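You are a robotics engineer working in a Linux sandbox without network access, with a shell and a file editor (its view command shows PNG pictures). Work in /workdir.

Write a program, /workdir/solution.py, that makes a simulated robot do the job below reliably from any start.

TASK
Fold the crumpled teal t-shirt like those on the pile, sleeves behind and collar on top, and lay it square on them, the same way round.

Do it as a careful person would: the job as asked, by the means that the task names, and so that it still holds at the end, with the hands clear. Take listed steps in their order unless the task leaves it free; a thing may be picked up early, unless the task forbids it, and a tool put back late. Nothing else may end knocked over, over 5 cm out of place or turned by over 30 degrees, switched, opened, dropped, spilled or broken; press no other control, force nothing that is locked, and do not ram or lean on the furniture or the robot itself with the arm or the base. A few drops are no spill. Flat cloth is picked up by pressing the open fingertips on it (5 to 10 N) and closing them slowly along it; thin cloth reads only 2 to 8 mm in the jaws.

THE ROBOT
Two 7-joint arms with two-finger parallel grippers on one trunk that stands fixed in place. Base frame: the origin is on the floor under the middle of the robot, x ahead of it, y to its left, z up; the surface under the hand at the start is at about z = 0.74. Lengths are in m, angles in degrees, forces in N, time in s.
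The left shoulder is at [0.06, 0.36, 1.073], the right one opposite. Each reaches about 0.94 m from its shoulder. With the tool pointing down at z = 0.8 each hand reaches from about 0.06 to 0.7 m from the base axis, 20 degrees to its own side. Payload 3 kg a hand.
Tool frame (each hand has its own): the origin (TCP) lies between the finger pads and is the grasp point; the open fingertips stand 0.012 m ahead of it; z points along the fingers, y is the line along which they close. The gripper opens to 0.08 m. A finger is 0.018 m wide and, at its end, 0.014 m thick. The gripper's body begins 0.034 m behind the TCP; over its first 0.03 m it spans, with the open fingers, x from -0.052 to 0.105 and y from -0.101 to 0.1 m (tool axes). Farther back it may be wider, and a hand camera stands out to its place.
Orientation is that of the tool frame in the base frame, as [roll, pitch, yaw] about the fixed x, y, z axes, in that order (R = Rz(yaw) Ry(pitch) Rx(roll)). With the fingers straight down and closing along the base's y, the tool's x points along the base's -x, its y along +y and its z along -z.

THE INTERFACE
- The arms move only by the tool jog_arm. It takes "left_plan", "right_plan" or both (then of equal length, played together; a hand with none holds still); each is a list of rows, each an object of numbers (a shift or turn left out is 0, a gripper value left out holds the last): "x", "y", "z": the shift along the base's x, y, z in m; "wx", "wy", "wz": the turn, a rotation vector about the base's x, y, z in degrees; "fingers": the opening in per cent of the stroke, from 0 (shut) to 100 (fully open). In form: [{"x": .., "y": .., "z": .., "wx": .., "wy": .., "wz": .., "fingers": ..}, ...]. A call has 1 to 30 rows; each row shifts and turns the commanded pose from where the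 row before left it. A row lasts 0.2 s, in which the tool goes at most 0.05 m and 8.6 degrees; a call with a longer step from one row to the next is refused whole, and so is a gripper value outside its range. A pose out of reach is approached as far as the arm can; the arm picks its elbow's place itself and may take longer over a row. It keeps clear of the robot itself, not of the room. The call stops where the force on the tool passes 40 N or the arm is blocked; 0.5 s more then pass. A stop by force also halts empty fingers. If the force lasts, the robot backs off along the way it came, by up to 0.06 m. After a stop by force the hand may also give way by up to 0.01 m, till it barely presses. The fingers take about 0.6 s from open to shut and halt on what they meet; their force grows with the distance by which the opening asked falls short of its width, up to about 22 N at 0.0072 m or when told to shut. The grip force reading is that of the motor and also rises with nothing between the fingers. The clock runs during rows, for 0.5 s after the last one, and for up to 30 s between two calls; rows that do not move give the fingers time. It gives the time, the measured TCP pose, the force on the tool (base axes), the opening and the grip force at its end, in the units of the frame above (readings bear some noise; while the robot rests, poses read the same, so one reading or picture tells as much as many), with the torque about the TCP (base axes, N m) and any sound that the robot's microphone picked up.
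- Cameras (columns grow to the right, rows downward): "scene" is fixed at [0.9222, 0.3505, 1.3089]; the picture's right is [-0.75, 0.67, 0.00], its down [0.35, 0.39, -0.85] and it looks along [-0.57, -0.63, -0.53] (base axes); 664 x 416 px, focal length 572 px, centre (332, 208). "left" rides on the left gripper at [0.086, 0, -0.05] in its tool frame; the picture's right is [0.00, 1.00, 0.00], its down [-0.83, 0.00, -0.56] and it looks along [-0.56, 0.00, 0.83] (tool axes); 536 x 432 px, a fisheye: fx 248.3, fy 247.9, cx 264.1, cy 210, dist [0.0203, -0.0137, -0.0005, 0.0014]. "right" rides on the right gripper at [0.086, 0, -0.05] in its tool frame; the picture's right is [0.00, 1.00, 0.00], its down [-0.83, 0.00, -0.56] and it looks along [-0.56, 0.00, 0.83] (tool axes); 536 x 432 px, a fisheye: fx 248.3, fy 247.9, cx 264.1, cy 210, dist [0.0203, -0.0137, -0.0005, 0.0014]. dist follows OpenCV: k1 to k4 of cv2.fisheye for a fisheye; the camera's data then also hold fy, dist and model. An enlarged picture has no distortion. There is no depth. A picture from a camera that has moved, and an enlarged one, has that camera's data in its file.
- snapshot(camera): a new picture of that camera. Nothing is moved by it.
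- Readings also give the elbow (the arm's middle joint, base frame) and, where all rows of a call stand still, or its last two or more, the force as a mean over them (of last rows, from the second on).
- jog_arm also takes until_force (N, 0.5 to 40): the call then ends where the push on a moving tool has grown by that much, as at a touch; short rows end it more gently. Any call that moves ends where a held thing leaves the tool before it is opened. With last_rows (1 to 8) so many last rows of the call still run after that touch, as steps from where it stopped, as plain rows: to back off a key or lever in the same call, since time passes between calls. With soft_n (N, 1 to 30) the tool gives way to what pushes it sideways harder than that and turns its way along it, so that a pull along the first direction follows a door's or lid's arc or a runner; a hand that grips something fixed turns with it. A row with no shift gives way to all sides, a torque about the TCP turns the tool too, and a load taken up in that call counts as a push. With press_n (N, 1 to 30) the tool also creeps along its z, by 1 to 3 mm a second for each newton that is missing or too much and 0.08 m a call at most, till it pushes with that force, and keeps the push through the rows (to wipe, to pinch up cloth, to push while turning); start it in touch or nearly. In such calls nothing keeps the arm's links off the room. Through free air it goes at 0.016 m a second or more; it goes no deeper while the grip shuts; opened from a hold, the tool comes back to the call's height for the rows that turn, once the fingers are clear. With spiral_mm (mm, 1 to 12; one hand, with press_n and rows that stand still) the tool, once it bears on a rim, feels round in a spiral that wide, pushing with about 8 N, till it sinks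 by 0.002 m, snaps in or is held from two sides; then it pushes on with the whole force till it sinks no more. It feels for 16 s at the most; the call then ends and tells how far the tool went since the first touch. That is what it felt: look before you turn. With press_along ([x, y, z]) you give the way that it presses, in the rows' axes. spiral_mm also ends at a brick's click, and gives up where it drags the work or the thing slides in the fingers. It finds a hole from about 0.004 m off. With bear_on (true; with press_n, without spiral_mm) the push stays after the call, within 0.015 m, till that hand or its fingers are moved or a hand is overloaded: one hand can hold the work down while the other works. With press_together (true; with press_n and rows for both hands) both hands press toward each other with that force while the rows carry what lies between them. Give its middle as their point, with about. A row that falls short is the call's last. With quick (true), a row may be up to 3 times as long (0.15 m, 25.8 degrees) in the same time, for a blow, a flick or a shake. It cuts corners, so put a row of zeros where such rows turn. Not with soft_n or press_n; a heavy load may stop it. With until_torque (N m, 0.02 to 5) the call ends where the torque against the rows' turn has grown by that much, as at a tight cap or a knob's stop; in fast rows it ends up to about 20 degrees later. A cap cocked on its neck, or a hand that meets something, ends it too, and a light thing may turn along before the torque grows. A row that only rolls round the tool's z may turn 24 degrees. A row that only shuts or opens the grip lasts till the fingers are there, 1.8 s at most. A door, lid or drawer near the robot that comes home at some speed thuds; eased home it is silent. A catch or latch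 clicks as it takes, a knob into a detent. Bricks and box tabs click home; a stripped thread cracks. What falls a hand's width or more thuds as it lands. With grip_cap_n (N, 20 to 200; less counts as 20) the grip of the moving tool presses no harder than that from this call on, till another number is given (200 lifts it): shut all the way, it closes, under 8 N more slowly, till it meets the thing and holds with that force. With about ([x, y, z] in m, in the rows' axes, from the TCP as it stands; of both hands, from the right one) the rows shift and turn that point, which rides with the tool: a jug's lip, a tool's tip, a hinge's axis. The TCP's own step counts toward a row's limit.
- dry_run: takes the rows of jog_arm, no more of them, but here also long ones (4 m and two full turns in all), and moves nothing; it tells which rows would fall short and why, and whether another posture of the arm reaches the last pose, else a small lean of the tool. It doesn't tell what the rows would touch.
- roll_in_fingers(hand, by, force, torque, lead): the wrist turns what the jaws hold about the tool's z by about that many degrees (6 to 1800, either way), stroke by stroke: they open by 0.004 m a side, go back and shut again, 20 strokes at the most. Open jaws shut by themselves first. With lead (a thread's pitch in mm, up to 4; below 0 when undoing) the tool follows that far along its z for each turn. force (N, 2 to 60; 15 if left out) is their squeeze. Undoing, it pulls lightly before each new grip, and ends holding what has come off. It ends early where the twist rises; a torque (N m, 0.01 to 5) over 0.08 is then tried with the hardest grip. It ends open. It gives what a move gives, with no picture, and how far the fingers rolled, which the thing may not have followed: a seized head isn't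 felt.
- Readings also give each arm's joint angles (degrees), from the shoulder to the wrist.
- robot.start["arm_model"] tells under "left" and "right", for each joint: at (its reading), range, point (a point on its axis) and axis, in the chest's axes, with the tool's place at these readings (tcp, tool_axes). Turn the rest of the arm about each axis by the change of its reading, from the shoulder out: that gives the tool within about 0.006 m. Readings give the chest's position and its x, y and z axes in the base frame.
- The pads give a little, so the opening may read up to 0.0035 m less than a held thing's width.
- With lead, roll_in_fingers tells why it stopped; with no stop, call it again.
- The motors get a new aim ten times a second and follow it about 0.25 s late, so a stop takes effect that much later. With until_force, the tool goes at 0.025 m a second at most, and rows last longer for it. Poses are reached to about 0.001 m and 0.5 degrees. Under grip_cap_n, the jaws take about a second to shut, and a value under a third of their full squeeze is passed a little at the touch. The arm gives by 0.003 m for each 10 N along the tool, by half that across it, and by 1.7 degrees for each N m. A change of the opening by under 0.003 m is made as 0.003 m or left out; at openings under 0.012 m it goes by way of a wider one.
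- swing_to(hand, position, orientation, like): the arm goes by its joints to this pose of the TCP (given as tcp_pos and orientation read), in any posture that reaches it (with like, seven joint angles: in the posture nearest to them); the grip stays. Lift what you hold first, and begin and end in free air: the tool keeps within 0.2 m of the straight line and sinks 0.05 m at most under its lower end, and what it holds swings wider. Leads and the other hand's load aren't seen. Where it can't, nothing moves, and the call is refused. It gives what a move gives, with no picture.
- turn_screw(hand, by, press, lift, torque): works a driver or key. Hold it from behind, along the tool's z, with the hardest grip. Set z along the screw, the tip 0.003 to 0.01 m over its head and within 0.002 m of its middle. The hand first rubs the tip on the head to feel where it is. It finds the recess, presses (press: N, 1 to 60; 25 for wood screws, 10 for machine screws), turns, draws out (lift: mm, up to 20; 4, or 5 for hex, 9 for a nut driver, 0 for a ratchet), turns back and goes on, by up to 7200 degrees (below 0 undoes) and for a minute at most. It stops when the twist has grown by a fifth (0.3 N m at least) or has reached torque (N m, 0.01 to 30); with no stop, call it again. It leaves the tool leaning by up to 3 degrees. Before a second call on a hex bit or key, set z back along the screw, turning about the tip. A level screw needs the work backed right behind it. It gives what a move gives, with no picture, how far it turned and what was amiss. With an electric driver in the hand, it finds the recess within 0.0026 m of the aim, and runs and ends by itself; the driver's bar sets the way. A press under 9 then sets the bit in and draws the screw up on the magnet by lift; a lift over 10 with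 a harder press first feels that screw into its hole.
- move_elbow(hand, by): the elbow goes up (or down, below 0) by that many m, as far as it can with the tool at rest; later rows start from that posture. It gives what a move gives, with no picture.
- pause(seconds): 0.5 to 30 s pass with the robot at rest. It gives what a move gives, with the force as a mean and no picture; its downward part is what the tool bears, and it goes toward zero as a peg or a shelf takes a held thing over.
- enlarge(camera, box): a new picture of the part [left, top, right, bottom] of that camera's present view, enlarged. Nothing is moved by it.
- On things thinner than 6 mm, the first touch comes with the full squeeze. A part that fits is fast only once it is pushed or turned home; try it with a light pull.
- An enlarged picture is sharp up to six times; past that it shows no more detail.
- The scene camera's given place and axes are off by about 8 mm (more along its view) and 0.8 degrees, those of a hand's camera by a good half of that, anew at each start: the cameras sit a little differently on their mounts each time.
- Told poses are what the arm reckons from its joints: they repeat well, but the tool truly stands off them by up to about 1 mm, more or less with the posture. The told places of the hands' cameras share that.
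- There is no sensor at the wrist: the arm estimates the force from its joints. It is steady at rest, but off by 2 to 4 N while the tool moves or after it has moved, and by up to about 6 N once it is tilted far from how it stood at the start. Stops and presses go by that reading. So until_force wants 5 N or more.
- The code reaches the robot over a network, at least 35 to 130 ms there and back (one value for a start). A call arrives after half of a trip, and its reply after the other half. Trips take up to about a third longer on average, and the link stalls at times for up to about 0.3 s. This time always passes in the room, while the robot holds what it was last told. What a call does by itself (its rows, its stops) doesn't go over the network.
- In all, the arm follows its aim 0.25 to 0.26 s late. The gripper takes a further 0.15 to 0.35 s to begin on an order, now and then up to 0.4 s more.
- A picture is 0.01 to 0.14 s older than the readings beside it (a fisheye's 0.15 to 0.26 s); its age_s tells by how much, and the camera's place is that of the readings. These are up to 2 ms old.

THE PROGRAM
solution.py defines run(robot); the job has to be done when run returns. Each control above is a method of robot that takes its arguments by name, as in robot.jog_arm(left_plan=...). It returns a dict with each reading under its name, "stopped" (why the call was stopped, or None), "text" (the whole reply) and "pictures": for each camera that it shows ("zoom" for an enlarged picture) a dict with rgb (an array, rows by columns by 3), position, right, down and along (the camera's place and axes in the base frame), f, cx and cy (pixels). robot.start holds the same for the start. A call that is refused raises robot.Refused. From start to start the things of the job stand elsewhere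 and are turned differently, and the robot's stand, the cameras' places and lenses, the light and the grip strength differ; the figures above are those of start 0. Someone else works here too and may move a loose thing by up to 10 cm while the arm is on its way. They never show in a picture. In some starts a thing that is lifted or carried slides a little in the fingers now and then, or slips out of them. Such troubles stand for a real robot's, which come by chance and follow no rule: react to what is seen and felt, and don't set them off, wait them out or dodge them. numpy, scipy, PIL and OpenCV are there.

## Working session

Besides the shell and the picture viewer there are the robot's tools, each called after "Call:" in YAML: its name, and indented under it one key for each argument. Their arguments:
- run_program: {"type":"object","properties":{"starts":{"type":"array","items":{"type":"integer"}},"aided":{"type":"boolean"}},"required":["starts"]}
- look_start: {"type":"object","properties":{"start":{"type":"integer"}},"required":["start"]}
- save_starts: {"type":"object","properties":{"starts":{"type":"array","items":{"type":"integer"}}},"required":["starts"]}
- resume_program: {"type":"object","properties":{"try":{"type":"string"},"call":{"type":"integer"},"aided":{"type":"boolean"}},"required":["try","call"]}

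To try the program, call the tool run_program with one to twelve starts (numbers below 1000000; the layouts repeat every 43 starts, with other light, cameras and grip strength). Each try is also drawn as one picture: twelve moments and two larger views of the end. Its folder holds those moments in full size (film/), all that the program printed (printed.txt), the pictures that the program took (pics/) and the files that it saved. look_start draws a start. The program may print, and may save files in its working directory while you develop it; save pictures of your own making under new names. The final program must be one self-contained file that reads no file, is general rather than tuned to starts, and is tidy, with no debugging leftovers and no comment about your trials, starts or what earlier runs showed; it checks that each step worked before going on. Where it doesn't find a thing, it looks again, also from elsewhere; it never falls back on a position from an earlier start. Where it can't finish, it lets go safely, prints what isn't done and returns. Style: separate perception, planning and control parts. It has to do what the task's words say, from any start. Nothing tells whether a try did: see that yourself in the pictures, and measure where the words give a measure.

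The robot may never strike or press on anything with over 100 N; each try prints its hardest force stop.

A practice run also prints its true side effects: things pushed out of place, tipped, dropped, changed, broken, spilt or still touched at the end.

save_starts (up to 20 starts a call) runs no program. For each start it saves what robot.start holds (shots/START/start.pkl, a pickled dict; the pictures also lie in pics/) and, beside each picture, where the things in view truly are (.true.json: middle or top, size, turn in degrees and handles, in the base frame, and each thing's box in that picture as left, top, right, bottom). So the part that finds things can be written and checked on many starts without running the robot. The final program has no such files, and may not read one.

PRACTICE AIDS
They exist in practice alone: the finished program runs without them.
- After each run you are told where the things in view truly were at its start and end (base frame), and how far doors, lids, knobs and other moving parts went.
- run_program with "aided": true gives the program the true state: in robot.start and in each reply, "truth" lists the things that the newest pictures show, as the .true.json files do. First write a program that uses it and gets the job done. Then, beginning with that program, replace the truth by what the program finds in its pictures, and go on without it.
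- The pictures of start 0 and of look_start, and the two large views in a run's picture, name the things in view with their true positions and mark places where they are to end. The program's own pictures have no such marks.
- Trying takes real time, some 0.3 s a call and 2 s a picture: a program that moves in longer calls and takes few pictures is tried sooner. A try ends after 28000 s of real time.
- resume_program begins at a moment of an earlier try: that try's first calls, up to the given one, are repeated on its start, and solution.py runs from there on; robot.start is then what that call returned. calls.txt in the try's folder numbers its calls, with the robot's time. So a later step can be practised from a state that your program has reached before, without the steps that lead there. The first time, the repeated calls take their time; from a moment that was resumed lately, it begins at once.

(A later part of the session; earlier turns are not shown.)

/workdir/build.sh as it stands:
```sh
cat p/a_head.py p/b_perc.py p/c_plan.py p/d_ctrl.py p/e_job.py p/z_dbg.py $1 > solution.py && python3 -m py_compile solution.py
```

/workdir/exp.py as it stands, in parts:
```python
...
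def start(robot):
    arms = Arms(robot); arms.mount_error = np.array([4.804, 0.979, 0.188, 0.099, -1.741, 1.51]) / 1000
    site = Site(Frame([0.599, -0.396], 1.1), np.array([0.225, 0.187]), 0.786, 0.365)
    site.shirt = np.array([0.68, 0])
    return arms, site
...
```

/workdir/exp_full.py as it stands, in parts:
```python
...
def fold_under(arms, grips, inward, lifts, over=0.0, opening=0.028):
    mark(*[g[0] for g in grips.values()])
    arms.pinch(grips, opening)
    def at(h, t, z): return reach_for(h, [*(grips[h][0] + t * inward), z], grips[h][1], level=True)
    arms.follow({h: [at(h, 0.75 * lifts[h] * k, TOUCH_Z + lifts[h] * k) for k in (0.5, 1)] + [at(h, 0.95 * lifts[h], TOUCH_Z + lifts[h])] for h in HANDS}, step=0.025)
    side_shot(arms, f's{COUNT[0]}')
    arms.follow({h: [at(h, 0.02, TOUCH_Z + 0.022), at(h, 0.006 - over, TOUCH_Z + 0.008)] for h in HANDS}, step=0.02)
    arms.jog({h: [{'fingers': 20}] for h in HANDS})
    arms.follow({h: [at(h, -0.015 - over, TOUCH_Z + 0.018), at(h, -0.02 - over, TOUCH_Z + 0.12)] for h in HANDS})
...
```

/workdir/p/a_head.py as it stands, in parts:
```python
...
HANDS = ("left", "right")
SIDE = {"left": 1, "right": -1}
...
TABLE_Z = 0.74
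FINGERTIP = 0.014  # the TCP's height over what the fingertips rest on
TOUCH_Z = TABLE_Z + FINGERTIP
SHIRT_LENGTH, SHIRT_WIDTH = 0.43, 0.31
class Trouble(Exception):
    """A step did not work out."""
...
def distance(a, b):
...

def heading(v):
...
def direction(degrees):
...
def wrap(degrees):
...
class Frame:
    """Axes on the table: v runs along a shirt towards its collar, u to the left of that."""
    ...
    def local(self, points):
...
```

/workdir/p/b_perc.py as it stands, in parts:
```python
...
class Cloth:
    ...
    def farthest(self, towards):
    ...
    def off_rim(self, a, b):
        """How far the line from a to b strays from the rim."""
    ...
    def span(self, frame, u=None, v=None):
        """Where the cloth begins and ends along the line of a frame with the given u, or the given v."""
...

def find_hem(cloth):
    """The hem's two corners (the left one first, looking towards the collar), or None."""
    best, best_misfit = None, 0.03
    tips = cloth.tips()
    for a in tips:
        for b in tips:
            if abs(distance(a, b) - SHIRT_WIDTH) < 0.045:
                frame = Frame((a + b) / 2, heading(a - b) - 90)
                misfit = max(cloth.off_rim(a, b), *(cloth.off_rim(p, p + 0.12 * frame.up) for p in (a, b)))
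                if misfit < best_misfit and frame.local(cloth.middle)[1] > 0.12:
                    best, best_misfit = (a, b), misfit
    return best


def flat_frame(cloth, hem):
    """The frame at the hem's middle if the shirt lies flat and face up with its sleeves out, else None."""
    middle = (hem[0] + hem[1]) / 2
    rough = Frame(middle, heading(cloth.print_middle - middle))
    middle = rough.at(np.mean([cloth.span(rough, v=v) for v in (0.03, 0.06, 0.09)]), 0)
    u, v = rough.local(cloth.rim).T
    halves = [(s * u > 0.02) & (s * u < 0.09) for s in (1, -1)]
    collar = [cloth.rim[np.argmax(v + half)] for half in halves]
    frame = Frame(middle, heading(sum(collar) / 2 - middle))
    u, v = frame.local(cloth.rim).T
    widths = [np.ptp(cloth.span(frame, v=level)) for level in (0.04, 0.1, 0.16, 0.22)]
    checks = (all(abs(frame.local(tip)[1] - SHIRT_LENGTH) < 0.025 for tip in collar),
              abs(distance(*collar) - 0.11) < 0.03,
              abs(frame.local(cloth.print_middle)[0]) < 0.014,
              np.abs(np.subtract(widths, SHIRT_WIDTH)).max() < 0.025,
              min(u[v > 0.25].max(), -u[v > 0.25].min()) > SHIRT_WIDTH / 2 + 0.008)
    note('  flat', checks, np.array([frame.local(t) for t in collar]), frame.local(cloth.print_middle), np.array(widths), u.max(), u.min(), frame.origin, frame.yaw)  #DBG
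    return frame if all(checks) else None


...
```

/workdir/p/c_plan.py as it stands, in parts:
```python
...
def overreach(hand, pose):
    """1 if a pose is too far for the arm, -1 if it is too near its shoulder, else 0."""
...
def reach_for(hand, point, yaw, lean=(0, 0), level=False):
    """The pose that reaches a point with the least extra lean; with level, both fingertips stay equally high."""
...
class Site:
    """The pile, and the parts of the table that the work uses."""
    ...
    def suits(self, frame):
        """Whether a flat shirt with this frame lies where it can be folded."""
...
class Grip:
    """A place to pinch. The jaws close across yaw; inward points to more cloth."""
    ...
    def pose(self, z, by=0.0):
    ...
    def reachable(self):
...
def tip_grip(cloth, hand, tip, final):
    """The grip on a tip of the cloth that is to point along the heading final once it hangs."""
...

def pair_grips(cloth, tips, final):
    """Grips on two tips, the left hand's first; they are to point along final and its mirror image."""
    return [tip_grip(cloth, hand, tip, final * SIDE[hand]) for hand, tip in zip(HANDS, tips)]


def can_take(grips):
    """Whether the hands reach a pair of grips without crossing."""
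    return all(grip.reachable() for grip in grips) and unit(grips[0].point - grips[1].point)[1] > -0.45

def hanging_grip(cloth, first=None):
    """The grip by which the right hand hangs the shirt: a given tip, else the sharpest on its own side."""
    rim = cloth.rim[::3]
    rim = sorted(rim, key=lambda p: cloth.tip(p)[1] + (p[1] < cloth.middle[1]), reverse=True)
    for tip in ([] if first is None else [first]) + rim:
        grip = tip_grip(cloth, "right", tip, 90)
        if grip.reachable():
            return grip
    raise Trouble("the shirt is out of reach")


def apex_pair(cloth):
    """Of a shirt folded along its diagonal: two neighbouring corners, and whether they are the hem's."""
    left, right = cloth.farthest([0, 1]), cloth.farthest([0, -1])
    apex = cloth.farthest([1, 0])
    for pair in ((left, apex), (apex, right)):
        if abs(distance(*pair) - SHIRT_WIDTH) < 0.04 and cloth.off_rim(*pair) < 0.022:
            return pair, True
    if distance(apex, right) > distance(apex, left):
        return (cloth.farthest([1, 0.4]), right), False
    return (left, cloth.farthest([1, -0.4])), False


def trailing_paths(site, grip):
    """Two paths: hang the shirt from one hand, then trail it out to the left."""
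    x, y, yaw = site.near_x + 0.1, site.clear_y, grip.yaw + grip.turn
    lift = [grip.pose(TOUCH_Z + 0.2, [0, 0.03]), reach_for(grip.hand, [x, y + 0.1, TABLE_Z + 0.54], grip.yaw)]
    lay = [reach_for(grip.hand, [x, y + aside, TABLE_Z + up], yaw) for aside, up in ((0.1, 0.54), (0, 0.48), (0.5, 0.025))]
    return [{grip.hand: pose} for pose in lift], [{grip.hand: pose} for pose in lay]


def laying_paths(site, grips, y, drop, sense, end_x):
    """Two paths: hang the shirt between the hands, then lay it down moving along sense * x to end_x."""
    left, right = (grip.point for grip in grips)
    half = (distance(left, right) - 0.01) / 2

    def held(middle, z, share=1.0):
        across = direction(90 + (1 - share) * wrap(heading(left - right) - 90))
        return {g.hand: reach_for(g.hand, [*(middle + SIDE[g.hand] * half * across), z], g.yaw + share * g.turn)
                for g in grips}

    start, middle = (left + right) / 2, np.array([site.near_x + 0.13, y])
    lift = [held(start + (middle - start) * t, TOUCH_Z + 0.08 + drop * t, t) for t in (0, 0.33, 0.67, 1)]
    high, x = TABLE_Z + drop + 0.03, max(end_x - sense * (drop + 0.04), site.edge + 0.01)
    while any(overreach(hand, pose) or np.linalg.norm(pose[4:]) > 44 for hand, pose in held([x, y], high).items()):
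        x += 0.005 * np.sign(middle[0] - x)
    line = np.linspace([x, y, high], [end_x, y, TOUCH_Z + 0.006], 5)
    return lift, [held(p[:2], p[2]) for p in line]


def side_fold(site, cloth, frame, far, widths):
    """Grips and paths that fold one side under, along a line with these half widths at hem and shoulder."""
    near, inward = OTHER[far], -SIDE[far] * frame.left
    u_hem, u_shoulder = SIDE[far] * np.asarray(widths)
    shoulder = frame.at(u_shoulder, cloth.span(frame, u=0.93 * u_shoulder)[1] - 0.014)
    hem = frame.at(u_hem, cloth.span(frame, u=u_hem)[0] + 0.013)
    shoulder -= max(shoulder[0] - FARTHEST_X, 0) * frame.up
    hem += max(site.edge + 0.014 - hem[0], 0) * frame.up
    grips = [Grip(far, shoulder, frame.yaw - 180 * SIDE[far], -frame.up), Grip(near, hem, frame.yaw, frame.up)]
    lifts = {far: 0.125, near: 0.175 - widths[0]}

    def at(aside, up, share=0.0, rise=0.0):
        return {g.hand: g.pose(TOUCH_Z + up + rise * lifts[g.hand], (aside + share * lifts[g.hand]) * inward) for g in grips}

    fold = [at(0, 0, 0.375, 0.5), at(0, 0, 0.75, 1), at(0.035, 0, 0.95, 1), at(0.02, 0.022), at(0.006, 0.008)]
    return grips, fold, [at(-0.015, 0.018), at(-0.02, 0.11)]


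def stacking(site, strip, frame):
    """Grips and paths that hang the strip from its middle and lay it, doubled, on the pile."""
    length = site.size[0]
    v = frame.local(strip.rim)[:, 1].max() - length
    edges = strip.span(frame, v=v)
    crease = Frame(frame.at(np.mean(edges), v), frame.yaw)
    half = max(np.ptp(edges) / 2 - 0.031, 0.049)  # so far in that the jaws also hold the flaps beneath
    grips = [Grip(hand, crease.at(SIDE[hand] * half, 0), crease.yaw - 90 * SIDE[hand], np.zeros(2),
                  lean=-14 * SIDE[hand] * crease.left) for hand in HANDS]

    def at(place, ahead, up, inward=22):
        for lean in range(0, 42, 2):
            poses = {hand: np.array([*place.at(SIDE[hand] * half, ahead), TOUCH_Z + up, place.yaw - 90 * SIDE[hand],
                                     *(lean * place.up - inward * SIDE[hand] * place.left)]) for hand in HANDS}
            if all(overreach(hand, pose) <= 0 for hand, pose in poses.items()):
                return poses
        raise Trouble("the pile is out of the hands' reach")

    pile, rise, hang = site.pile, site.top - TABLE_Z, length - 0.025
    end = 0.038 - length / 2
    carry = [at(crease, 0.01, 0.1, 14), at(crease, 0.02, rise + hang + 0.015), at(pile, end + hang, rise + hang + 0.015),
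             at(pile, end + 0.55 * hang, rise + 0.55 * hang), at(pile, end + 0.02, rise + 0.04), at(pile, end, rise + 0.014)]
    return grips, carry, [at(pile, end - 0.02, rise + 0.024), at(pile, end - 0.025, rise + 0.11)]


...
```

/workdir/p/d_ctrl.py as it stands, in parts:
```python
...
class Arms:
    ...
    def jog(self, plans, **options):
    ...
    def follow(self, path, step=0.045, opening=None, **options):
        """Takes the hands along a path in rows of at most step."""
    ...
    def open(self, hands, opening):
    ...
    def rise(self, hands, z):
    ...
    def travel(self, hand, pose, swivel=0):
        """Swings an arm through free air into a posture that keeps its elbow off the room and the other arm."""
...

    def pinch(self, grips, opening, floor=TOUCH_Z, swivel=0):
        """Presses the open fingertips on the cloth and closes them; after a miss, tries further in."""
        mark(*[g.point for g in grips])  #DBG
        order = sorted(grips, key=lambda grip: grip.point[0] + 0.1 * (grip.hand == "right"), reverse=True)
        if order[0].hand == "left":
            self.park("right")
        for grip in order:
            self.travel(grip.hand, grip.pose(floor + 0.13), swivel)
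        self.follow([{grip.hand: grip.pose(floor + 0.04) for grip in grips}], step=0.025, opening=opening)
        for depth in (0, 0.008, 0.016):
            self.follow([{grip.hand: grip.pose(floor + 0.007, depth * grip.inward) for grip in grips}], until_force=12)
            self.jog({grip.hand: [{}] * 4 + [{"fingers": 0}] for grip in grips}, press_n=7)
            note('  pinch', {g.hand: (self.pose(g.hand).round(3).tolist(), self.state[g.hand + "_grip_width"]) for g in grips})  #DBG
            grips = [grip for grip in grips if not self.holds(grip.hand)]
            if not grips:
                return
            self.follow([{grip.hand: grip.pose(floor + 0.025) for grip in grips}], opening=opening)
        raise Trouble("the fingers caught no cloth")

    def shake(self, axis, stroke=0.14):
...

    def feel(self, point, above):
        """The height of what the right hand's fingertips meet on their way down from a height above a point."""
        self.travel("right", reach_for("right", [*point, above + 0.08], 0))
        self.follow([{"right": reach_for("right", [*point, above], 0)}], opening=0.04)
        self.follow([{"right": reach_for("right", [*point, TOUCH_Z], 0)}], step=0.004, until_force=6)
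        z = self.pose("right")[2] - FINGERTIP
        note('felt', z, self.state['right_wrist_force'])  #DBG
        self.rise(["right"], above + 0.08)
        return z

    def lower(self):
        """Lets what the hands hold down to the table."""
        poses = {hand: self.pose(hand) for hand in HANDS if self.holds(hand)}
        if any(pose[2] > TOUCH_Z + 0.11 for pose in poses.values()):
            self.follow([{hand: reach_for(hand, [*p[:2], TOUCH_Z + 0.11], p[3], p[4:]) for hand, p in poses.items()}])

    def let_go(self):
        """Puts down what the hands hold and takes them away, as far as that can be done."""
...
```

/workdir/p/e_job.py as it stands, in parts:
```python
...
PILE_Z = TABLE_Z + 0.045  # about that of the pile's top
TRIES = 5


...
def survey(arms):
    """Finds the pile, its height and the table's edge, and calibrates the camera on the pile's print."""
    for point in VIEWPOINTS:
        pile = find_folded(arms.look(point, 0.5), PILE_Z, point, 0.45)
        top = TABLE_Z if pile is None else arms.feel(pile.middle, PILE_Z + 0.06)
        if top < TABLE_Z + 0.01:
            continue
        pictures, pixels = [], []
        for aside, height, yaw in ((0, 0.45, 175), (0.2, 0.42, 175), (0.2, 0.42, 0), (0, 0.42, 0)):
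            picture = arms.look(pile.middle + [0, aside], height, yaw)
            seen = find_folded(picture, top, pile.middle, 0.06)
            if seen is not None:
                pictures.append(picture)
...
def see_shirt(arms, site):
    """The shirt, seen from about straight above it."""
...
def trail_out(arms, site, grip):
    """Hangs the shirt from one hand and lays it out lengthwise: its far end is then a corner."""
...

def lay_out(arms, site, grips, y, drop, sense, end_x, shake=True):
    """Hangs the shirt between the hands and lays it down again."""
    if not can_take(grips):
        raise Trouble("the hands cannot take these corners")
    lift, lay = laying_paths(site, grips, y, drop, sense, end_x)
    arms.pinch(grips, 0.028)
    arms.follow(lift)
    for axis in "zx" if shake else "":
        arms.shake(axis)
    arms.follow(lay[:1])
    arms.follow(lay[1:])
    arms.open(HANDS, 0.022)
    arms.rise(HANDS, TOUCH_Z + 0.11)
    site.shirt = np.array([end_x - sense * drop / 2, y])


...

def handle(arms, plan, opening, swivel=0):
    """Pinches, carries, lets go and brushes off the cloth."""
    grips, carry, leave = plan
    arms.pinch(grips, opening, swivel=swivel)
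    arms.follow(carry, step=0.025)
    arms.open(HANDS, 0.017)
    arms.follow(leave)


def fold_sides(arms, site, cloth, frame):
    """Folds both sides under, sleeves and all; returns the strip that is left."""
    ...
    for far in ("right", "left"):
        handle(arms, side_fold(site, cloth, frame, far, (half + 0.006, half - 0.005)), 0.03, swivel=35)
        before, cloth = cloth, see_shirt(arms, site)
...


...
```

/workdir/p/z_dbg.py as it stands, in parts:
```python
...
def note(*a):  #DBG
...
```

```bash
cd /workdir; cp -r p p_old4; python3 - <<'E'
import re
def sub(f,a,b):
    s=open(f).read(); assert s.count(a)==1,(f,a,s.count(a)); open(f,'w').write(s.replace(a,b))
def between(f,a,b,new):
    s=open(f).read(); i=s.index(a); j=s.index(b,i); open(f,'w').write(s[:i]+new+s[j:])
# perception: the hem as a frame
between('p/b_perc.py','def find_hem(cloth):','def flat_frame','''def find_hem(cloth):
    """The hem's two corners (the left one first, looking towards the collar), or None."""
    best, best_misfit = None, 0.03
    tips = cloth.tips()
    for a in tips:
        for b in tips:
            if abs(distance(a, b) - SHIRT_WIDTH) < 0.045:
                frame = hem_frame((a, b))
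                misfit = max(cloth.off_rim(a, b), *(cloth.off_rim(p, p + 0.12 * frame.up) for p in (a, b)))
                if misfit < best_misfit and frame.local(cloth.middle)[1] > 0.12:
                    best, best_misfit = (a, b), misfit
    return best


def hem_frame(hem):
    return Frame((hem[0] + hem[1]) / 2, wrap(heading(hem[0] - hem[1]) - 90))


''')
between('p/c_plan.py','def pair_grips','def hanging_grip','''def pair_grips(cloth, tips, final):
    """Uncrossed grips on two tips, the left hand's first; they are to point along final and its mirror image."""
    tips = sorted(tips, key=heading, reverse=True)
    return [tip_grip(cloth, hand, tip, final * SIDE[hand]) for hand, tip in zip(HANDS, tips)]


''')
between('p/c_plan.py','def apex_pair','def trailing_paths','''def next_step(cloth, hem, done):
    """What brings the shirt nearer to lying flat, after the steps done so far.

    Trailed out, it ends in two opposite corners. Laid by these ends, it is a triangle whose longer side joins the
    sleeves. Laid by the sleeves, it shows its hem. Laid by the hem, it is flat, and may have to be turned over."""
    last = done[-1] if done else None
    if len(done) >= 8 and "trail" not in done[-8:]:
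        return "trail"
    if hem and abs(hem_frame(hem).yaw) < 25 and not cloth.printed and cloth.area > 0.9 * SHIRT_LENGTH * SHIRT_WIDTH:
        return "turn"
    if hem and abs(hem_frame(hem).yaw) < 100 and done[-2:] != ["hem", "hem"]:
        return "hem"
    if hem or last in ("hem", "turn") and cloth.area > 0.8 * SHIRT_LENGTH * SHIRT_WIDTH:
        return "sleeves"
    return {"trail": "ends", "ends": "side"}.get(last, "trail")


''')
between('p/c_plan.py','def laying_paths','def side_fold','''def laying(site, grips, drop, end, way, across=90):
    """The grips, a path that hangs the shirt between them, and one that lays it down along the heading way to end.

    across is the heading from the right hand to the left one once it hangs, and drop is its length then."""
    if not all(grip.reachable() for grip in grips):
        raise Trouble("the hands do not reach these corners")
    left, right = (grip.point for grip in grips)
    half = (distance(left, right) - 0.01) / 2

    def held(middle, z, share=1.0):
        line = direction(across + (1 - share) * wrap(heading(left - right) - across))
        return {g.hand: reach_for(g.hand, [*(middle + SIDE[g.hand] * half * line), z], g.yaw + share * g.turn)
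                for g in grips}

    def in_reach(middle):
        return not any(overreach(hand, pose) or np.linalg.norm(pose[4:]) > 44 for hand, pose in held(middle, high).items())

    high, first = TABLE_Z + drop + 0.03, np.maximum(end - (drop + 0.04) * direction(way), [site.edge + 0.01, -1])
    start, middle = (left + right) / 2, np.array([site.near_x + 0.13, first[1]])
    lift = [held(start + (middle - start) * t, TOUCH_Z + 0.08 + drop * t, t) for t in (0, 0.33, 0.67, 1)]
    first = next(filter(in_reach, np.linspace(first, middle, 60)), middle)
    return grips, lift, [held(p[:2], p[2]) for p in np.linspace([*first, high], [*end, TOUCH_Z + 0.006], 5)]


def laying_for(step, site, cloth, hem):
    """The laying that makes one of the two-handed steps of next_step."""
    frame = hem_frame(hem) if hem else Frame(cloth.middle, 0)
    y = min(site.clear_y + 0.325, 0)
    ends = cloth.farthest([0, 1]), cloth.farthest([0, -1])
    if step == "ends":
        return laying(site, pair_grips(cloth, ends, 90), 0.27, [site.near_x + 0.04, y], 180)
    if step == "hem":
        return laying(site, pair_grips(cloth, hem, 135), SHIRT_LENGTH, [site.hem_x + 0.01, 0], 180)
    if step == "turn":
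        near = "left" if site.clear_y > -0.34 else "right"
        side, grips = SIDE[near], []
        for hand in HANDS:
            v, yaw = (0.018, 0) if hand == near else (0.24, 180 * side)
            u = cloth.span(frame, v=v)[side > 0] - 0.016 * side
            grips.append(Grip(hand, frame.at(u, v), frame.yaw + yaw, -side * frame.left))
        return laying(site, grips, SHIRT_WIDTH, [site.near_x + 0.12, -0.08 * side], -90 * side, 90 + 65 * side)
    if step == "side":
        side = 1 if distance(cloth.farthest([1, 0]), ends[0]) > distance(cloth.farthest([1, 0]), ends[1]) else -1
        sleeves = cloth.farthest([0, side]), cloth.farthest([1, -0.4 * side])
    else:
        sleeves = [cloth.farthest(0.6 * frame.up + side * frame.left) for side in (1, -1)]
    return laying(site, pair_grips(cloth, sleeves, 90), 0.32, [site.near_x + 0.34, y], 0)


''')
between('p/c_plan.py','def hanging_grip','def next_step','''def hanging_grip(cloth, first=None):
    """The grip by which the right hand hangs the shirt: a given tip, else the sharpest on its own side."""
    rim = sorted(cloth.rim[::3], key=lambda p: cloth.tip(p)[1] + (p[1] < cloth.middle[1]), reverse=True)
    for tip in ([] if first is None else [first]) + rim:
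        grip = tip_grip(cloth, "right", tip, 90)
        if grip.reachable():
            return grip
    raise Trouble("the shirt is out of reach")


''')
between('p/e_job.py','def lay_out(','def handle(','''def lay_out(arms, site, plan, shakes):
    """Hangs the shirt between the hands, shakes it along some axes and lays it down again."""
    grips, lift, lay = plan
    arms.pinch(grips, 0.028)
    arms.follow(lift)
    for axis in shakes:
        arms.shake(axis)
    arms.follow(lay[:1])
    arms.follow(lay[1:])
    arms.open(HANDS, 0.022)
    arms.rise(HANDS, TOUCH_Z + 0.11)
    site.shirt = np.mean([poses[hand][:2] for poses in lay for hand in HANDS], axis=0)


def spread(arms, site):
    """Gets the shirt flat and face up with its collar away from the robot; returns it and its frame."""
    done = []
    while len(done) < SPREADING_STEPS:
        cloth = see_shirt(arms, site)
        hem = find_hem(cloth)
        frame = flat_frame(cloth, hem) if hem and cloth.printed else None
        if frame and site.suits(frame):
            return cloth, frame
        step = next_step(cloth, hem, done)
        note('spread', step, 'hem', hem and np.array(hem), 'printed', cloth.printed, 'area', cloth.area)  #DBG
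        done.append(step)
        try:
            if step == "trail":
                trail_out(arms, site, hanging_grip(cloth))
            else:
                lay_out(arms, site, laying_for(step, site, cloth, hem), "" if step in ("ends", "turn") else "zx")
        except Trouble as trouble:
            print(f"Spreading the shirt anew: {trouble}.")
            note('trouble', trouble)  #DBG
            done.append("failed")
            arms.let_go()
    raise Trouble("the shirt would not lie flat")


''')
sub('p/e_job.py','TRIES = 5\n','TRIES, SPREADING_STEPS = 5, 30\n')
between('p/d_ctrl.py','    def feel(','    def lower(','''    def feel(self, point, about):
        """The height of the surface at a point, felt with the right hand's fingertips."""
        self.travel("right", reach_for("right", [*point, about + 0.13], 0))
        self.follow([{"right": reach_for("right", [*point, about + 0.04], 0)}], step=0.025, opening=0.04)
        self.jog({"right": [{}] * 25}, press_n=5)
        z = self.pose("right")[2] - FINGERTIP
        note('felt', z, self.state['right_wrist_force'])  #DBG
        self.rise(["right"], about + 0.13)
        return z

''')
sub('p/e_job.py','arms.feel(pile.middle, PILE_Z + 0.06)','arms.feel(pile.middle, PILE_Z)')
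sub('exp_h.py',"site = Site(Frame([0.599, -0.396], 1.1), np.array([0.225, 0.187]), 0.786, 0.365)","""class P:
        print_middle = np.array([0.562, -0.396])
        def box(self): return Frame([0.599, -0.396], 1.1), np.array([0.225, 0.187])
    site = Site(P(), 0.785, 0.365)""")
E
cat > exp_t.py <<'E'
def main(robot):
    arms, site = start(robot)
    for k in range(4):
        site.clear_y = (-0.262, -0.35)[k >= 2]
        for step in ("turn", "hem"):
            cloth = see_shirt(arms, site); hem = find_hem(cloth)
            note('spread', step, 'hem', hem and np.array(hem), 'printed', cloth.printed, 'area', cloth.area)
            if hem is None:
                lay_out(arms, site, laying_for("sleeves", site, cloth, hem), "zx")
                cloth = see_shirt(arms, site); hem = find_hem(cloth)
                note('spread after sleeves', 'hem', hem and np.array(hem), 'printed', cloth.printed, 'area', cloth.area)
            lay_out(arms, site, laying_for(step, site, cloth, hem), "" if step == "turn" else "zx")
    cloth = see_shirt(arms, site)
    lay_out(arms, site, laying_for("sleeves", site, cloth, find_hem(cloth)), "zx")
    cloth = see_shirt(arms, site)
E
cat exp_h.py exp_t.py > exp.py; sh build.sh exp.py
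```

```text
(no output)
```

Call:
resume_program:
  try: "runs/037_start5"
  call: 80
  aided: true

```text
start 5: the program ran to its end; ended at 174 s after 6 calls; force stops 0; side effects: none; picture: runs/060_start5/film.png
truly, at the start (base frame, m): teal t-shirt middle [0.649, -0.086, 0.766], its own corners (two of the hem, then the upper outer ends) [[0.58, -0.178, 0.742], [0.593, -0.004, 0.747], [0.645, -0.044, 0.741], [0.637, -0.13, 0.741]], the middle of its top edge [0.674, -0.019, 0.751], 22% lying open; folded teal t-shirt middle [0.6, -0.397, 0.771], turned -89.0 degrees; folded teal t-shirt middle [0.61, -0.393, 0.75], turned -91.0 degrees
truly, at the end (base frame, m): teal t-shirt middle [0.668, 0.0, 0.745], its own corners (two of the hem, then the upper outer ends) [[0.447, 0.148, 0.742], [0.452, -0.156, 0.742], [0.771, -0.15, 0.741], [0.743, 0.155, 0.741]], the middle of its top edge [0.872, 0.0, 0.742], 91% lying open
Trouble('the left arm fell short')
```

```bash
cd /workdir; cat runs/060_start5/notes.txt | cut -c1-200; cut -c1-420 runs/060_start5/log.txt | tail -4
```

```text
[1] spread turn hem [[0.45, 0.148], [0.46, -0.158]] printed True area 0.138
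[1] Traceback (most recent call last):
  File "solution.py", line 645, in travel
    self.state = self.robot.swing_to(hand=hand, position=pose[:3].tolist(), like=joints.tolist(),
                 ~~~~~~~~~~~~~~~~~~~^^^^^^^^^^^^^^^^^^^^^^^^^^^^^^^^^^^^^^^^^^^^^^^^^^^^^^^^^^^^^
                                     orientation=rotation(pose).as_euler("xyz", degrees=True).tolist())
                                     ^^^^^^^^^^^^^^^^^^^^^^^^^^^^^^^^^^^^^^^^^^^^^^^^^^^^^^^^^^^^^^^^^^
           ~~~~~~~~~~~~^^
Refused: it found no way there; nothing moved

During handling of the above exception, another exception occurred:

Traceback (most recent call last):
  File "solution.py", line 1024, in run
    try: (globals().get('main') or _run)(robot)  #DBG
         ~~~~~~~~~~~~~~~~~~~~~~~~~~~~~~~^^^^^^^
  File "solution.py", line 1073, in main
    lay_out(arms, site, laying_for(step, site, cloth, hem), "" if step == "turn" else "zx")
    ~~~~~~~^^^^^^^^^^^^^^^^^^^^^^^^^^^^^^^^^^^^^^^^^^^^^^^^^^^^^^^^^^^^^^^^^^^^^^^^^^^^^^^^
  File "solution.py", line 813, in lay_out
    arms.pinch(grips, 0.028)
    ~~~~~~~~~~^^^^^^^^^^^^^^
  File "solution.py", line 664, in pinch
    self.travel(grip.hand, grip.pose(floor + 0.13), swivel)
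    ~~~~~~~~~~~^^^^^^^^^^^^^^^^^^^^^^^^^^^^^^^^^^^^^^^^^^^^
  File "solution.py", line 648, in travel
    self.follow([{hand: pose}])
    ~~~~~~~~~~~^^^^^^^^^^^^^^^^
  File "solution.py", line 632, in follow
    raise Trouble(f"the {hand} arm fell short")
<run_path>.Trouble: the left arm fell short

t=167.9 wall=407 swing right [37.0, 9.0, -0.0, 106.0, -17.0, 52.0, -129.0] [34.0, 9.0, 3.0, 106.0, -18.0, 52.0, -128.0] stop=None l:[0.36, 0.42, 1.1, -45.1, -0.071, -0.071] w=0.0216 g=0.1 E=[-0.11, 0.33, 1.35] q3=-0.7 r:[0.597, 0.007, 1.113, 174.965, 20.006, -1.955] w=0.0801 g=0.2 E=[0.16, -0.28, 1.37] q3=3.4 
t=168.7 wall=407 {} stop=None l:[0.36, 0.42, 1.1, -45.1, -0.071, -0.071] w=0.0216 g=0.1 E=[-0.11, 0.33, 1.35] q3=-0.7 r:[0.597, 0.007, 1.114, 174.965, 20.006, -1.955] w=0.0801 g=0.0 E=[0.16, -0.28, 1.37] q3=3.4 
t=171.5 wall=410 swing right [39.0, 62.0, -0.0, 49.0, -3.0, 66.0, -142.0] [37.0, 62.0, 3.0, 49.0, -6.0, 66.0, -141.0] stop=None l:[0.36, 0.42, 1.1, -45.1, -0.071, -0.071] w=0.0216 g=0.2 E=[-0.11, 0.33, 1.35] q3=-0.7 r:[0.69, 0.141, 0.884, 181.893, 4.204, -0.061] w=0.0801 g=0.1 E=[0.31, -0.16, 1.15] q3=3.2 
t=173.9 wall=411 {} stop=None l:[0.456, 0.168, 0.909, -3.7, -0.087, 0.206] w=0.0216 g=0.1 E=[0.12, 0.32, 1.39] q3=35.2 r:[0.69, 0.14, 0.884, 181.803, 3.795, 0.219] w=0.0801 g=0.0 E=[0.31, -0.16, 1.15] q3=3.5 left hand out of reach, approached as far as the arm can: row 9 (row 9: the arm would meet the other arm; short by 0.042 m and 5.0 degrees)
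```

```bash
cd /workdir; python3 - <<'E'
def sub(f,a,b):
    s=open(f).read(); assert s.count(a)==1,(f,a,s.count(a)); open(f,'w').write(s.replace(a,b))
sub('p/c_plan.py','''            v, yaw = (0.018, 0) if hand == near else (0.24, 180 * side)
            u = cloth.span(frame, v=v)[side > 0] - 0.016 * side
            grips.append(Grip(hand, frame.at(u, v), frame.yaw + yaw, -side * frame.left))
''','''            v, yaw, lean = (0.018, 0, 18) if hand == near else (0.28, 180 * side, 0)
            u = np.clip(cloth.span(frame, v=v)[side > 0], -0.165, 0.165) - 0.016 * side
            grips.append(Grip(hand, frame.at(u, v), frame.yaw + yaw, -side * frame.left, lean * frame.up))
''')
sub('p/c_plan.py',"z], g.yaw + share * g.turn)\n","z], g.yaw + share * g.turn, g.lean)\n")
sub('p/c_plan.py',"[site.near_x + 0.12, -0.08 * side]","[site.near_x + 0.14, -0.08 * side]")
sub('p/e_job.py','''    grips, lift, lay = plan
    arms.pinch(grips, 0.028)''','''    grips, lift, lay = plan
    arms.pinch(grips, 0.028)''')
sub('p/d_ctrl.py','def pinch(self, grips, opening, floor=TOUCH_Z, swivel=0):','def pinch(self, grips, opening, floor=TOUCH_Z):')
sub('p/d_ctrl.py','''        for grip in order:
''','''        swivel = 35 if order[0].point[0] - order[-1].point[0] > 0.2 else 0  # one arm reaches past the other
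        for grip in order:
''')
sub('p/e_job.py','def handle(arms, plan, opening, swivel=0):','def handle(arms, plan, opening):')
sub('p/e_job.py','arms.pinch(grips, opening, swivel=swivel)','arms.pinch(grips, opening)')
sub('p/e_job.py',', 0.03, swivel=35)',', 0.03)')
E
sh build.sh exp.py
```

```text
(no output)
```

Call:
resume_program:
  try: "runs/037_start5"
  call: 80
  aided: true

```text
start 5: the program ran to its end; ended at 517 s after 143 calls; force stops 0; side effects: none; picture: runs/061_start5/film.png
truly, at the start (base frame, m): teal t-shirt middle [0.649, -0.086, 0.766], its own corners (two of the hem, then the upper outer ends) [[0.58, -0.178, 0.742], [0.593, -0.004, 0.747], [0.645, -0.044, 0.741], [0.637, -0.13, 0.741]], the middle of its top edge [0.674, -0.019, 0.751], 22% lying open; folded teal t-shirt middle [0.6, -0.397, 0.771], turned -89.0 degrees; folded teal t-shirt middle [0.61, -0.393, 0.75], turned -91.0 degrees
truly, at the end (base frame, m): teal t-shirt middle [0.647, -0.032, 0.751], its own corners (two of the hem, then the upper outer ends) [[0.43, 0.021, 0.745], [0.5, -0.207, 0.754], [0.704, -0.157, 0.741], [0.726, 0.063, 0.777]], the middle of its top edge [0.719, -0.032, 0.762], 66% lying open
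Trouble('the hands do not reach these corners')
```

```bash
cd /workdir; grep -v "pinch\|^ \|^$" runs/061_start5/notes.txt | cut -c1-160; COLS=7 python3 tools/m.py 61 270 $(for i in $(seq 1 14); do echo @$i; done)
```

```text
[1] spread turn hem [[0.45, 0.148], [0.466, -0.162]] printed True area 0.138
[2] spread hem hem [[0.486, 0.232], [0.42, -0.046]] printed False area 0.109
[3] spread turn hem [[0.45, 0.146], [0.46, -0.156]] printed False area 0.132
[4] spread hem hem None printed True area 0.103
[5] spread after sleeves hem [[0.434, 0.18], [0.422, -0.146]] printed True area 0.115
[6] spread turn hem [[0.452, 0.158], [0.442, -0.15]] printed True area 0.141
[7] spread hem hem None printed False area 0.099
[8] spread after sleeves hem [[0.488, 0.106], [0.506, -0.204]] printed False area 0.094
[9] spread turn hem [[0.442, 0.14], [0.452, -0.152]] printed False area 0.141
[10] spread hem hem [[0.496, -0.214], [0.77, -0.172]] printed True area 0.1
[10] Traceback (most recent call last):
<run_path>.Trouble: the hands do not reach these corners
```

View /workdir/view/a.png

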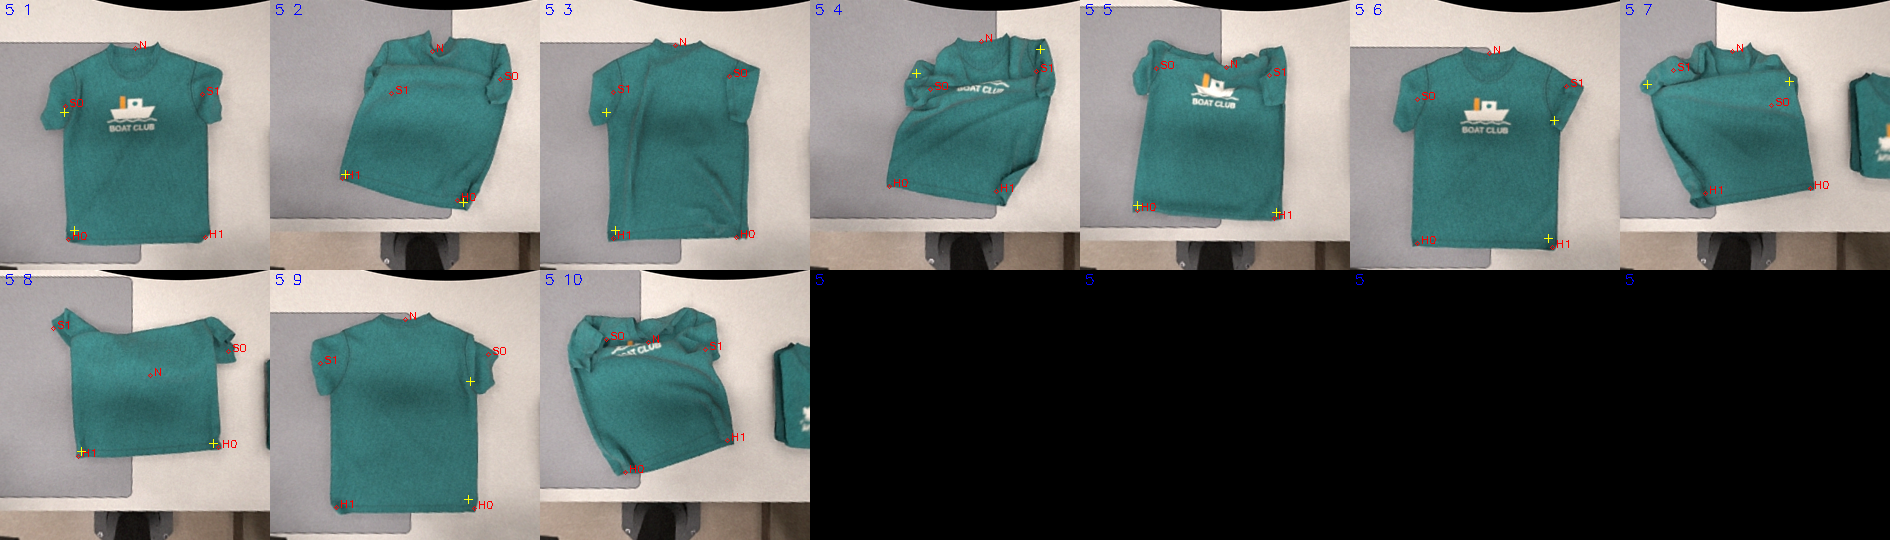

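```bash
cd /workdir; python3 - <<'E'
def sub(f,a,b):
    s=open(f).read(); assert s.count(a)==1,(f,a,s.count(a)); open(f,'w').write(s.replace(a,b))
def between(f,a,b,new):
    s=open(f).read(); i=s.index(a); j=s.index(b,i); open(f,'w').write(s[:i]+new+s[j:])
between('p/c_plan.py','    last = done[-1] if done else None','def trailing_paths','''    last = done[-1] if done else None
    turned = abs(hem_frame(hem).yaw) if hem else 180
    share = cloth.area / (SHIRT_LENGTH * SHIRT_WIDTH)
    if len(done) >= 8 and "trail" not in done[-8:]:
        return "trail"
    if turned < 25 and share > 0.9 and not cloth.printed and last != "turn":
        return "turn"
    if turned < 100 and last != "turn" and done[-2:] != ["hem", "hem"]:
        return "hem"
    if hem or (last == "turn" and share > 0.6) or (last == "hem" and share > 0.8):
        return "sleeves"
    return {"trail": "ends", "ends": "side"}.get(last, "trail")


''')
sub('p/c_plan.py','''    if not all(grip.reachable() for grip in grips):
        raise Trouble("the hands do not reach these corners")
''','''    if not all(grip.reachable() for grip in grips):
        return None
''')
sub('p/c_plan.py','''    across is the heading from the right hand to the left one once it hangs, and drop is its length then."""''','''    across is the heading from the right hand to the left one once it hangs, and drop is its length then.
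    None if the grips are out of reach."""''')
sub('p/c_plan.py','''    frame = hem_frame(hem) if hem else Frame(cloth.middle, 0)
    y = min''','''    y = min''')
sub('p/c_plan.py','''        side, grips = SIDE[near], []''','''        frame, side, grips = hem_frame(hem), SIDE[near], []''')
sub('p/c_plan.py','''        sleeves = [cloth.farthest(0.6 * frame.up + side * frame.left) for side in (1, -1)]''','''        yaw = hem_frame(hem).yaw if hem and abs(hem_frame(hem).yaw) >= 100 else 0
        sleeves = [cloth.farthest(direction(yaw + aside)) for aside in (60, -60)]''')
sub('p/e_job.py','''            if step == "trail":
                trail_out(arms, site, hanging_grip(cloth))
            else:
                lay_out(arms, site, laying_for(step, site, cloth, hem), "" if step in ("ends", "turn") else "zx")
''','''            if plan:
                lay_out(arms, site, plan, "" if step in ("ends", "turn") else "zx")
            else:
                trail_out(arms, site, hanging_grip(cloth))
''')
sub('p/e_job.py','''        done.append(step)
''','''        plan = None if step == "trail" else laying_for(step, site, cloth, hem)
        done.append(step if plan else "trail")
''')
E
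sh build.sh; HALF=0.24 NOT=1 COLS=4 python3 tools/m.py 59:13,8,3,44 480 @11 @12
```

```text
(no output)
```

View /workdir/view/a.png

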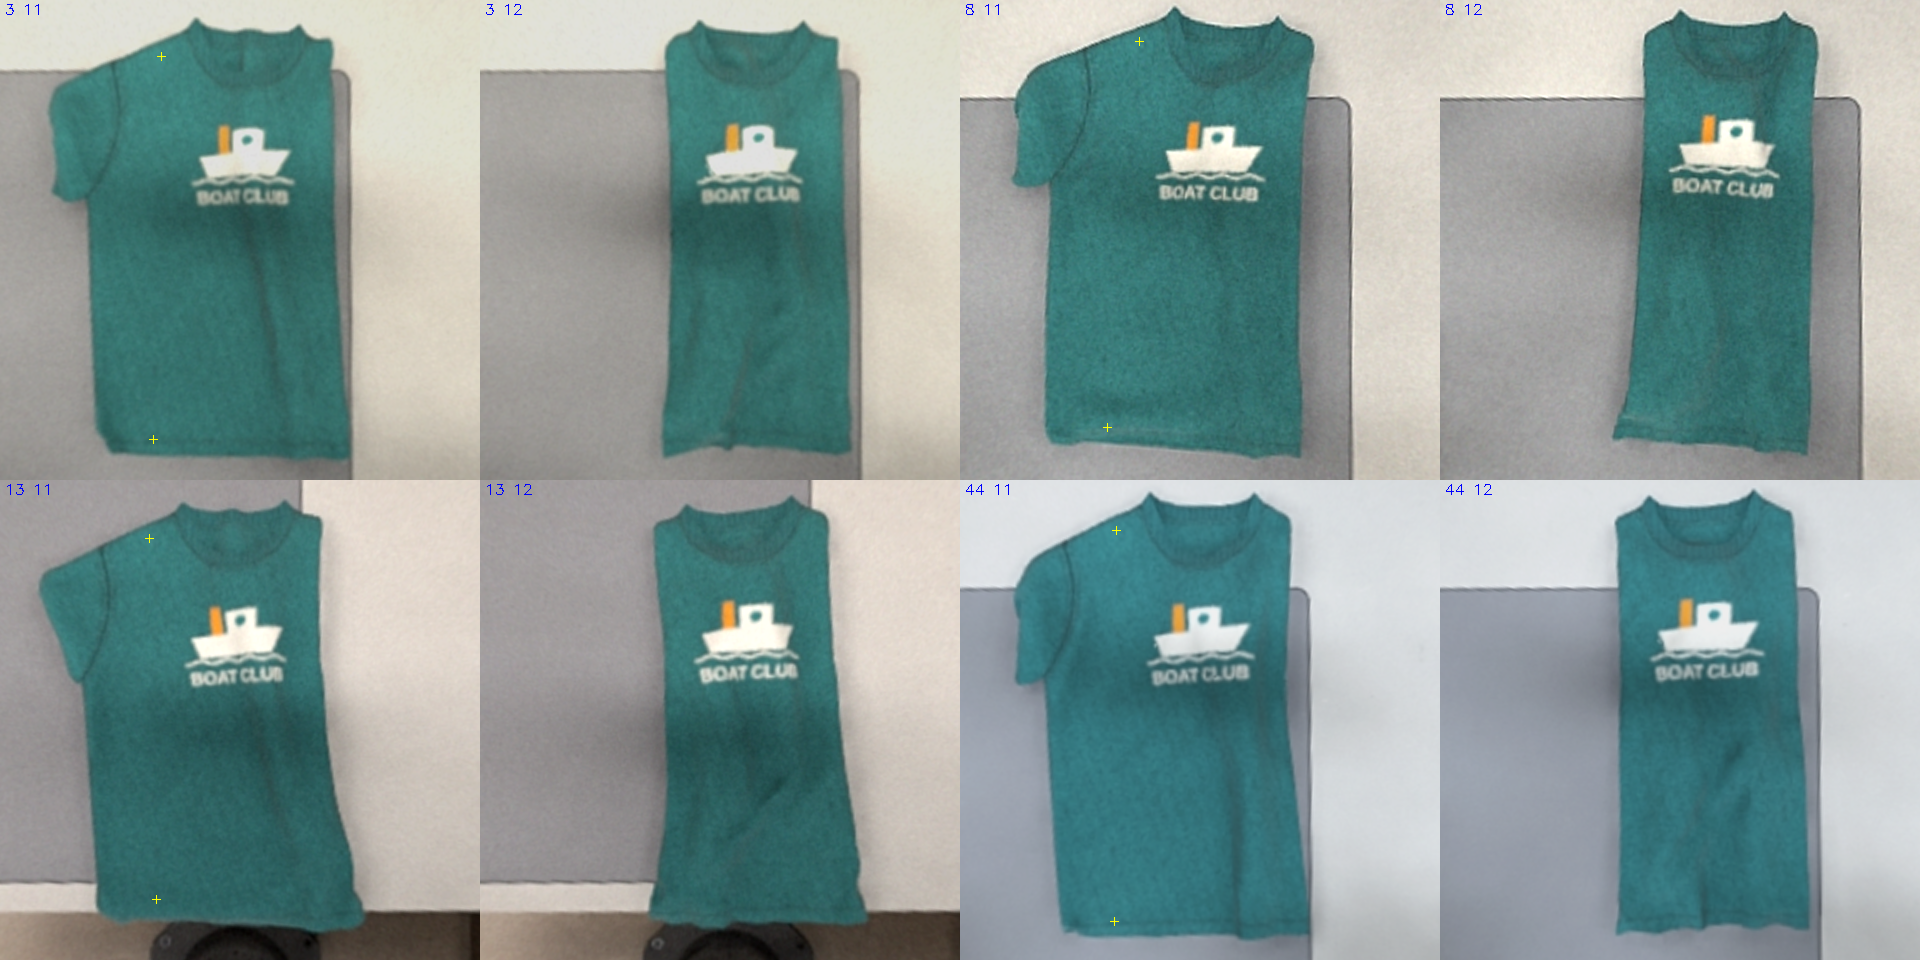

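```bash
cd /workdir; python3 - <<'E'
def sub(f,a,b):
    s=open(f).read(); assert s.count(a)==1,(f,a,s.count(a)); open(f,'w').write(s.replace(a,b))
sub('p/e_job.py','(half + 0.006, half - 0.005)','(half + 0.001, half - 0.003)')
sub('p/c_plan.py','lean=-14 * SIDE[hand] * crease.left','lean=-17 * SIDE[hand] * crease.left')
sub('p/c_plan.py','at(crease, 0.01, 0.1, 14)','at(crease, 0.01, 0.1, 17)')
sub('p/e_job.py','''        top = TABLE_Z if pile is None else arms.feel(pile.middle, PILE_Z)
''','''        top = TABLE_Z if pile is None else arms.feel(pile.middle, PILE_Z)
        top = 0.784  #DBG
''')
E
sh build.sh; sed -i 's/^TRIES, SPREADING_STEPS = 5, 30/TRIES, SPREADING_STEPS = 2, 20/' solution.py
```

```text
(no output)
```

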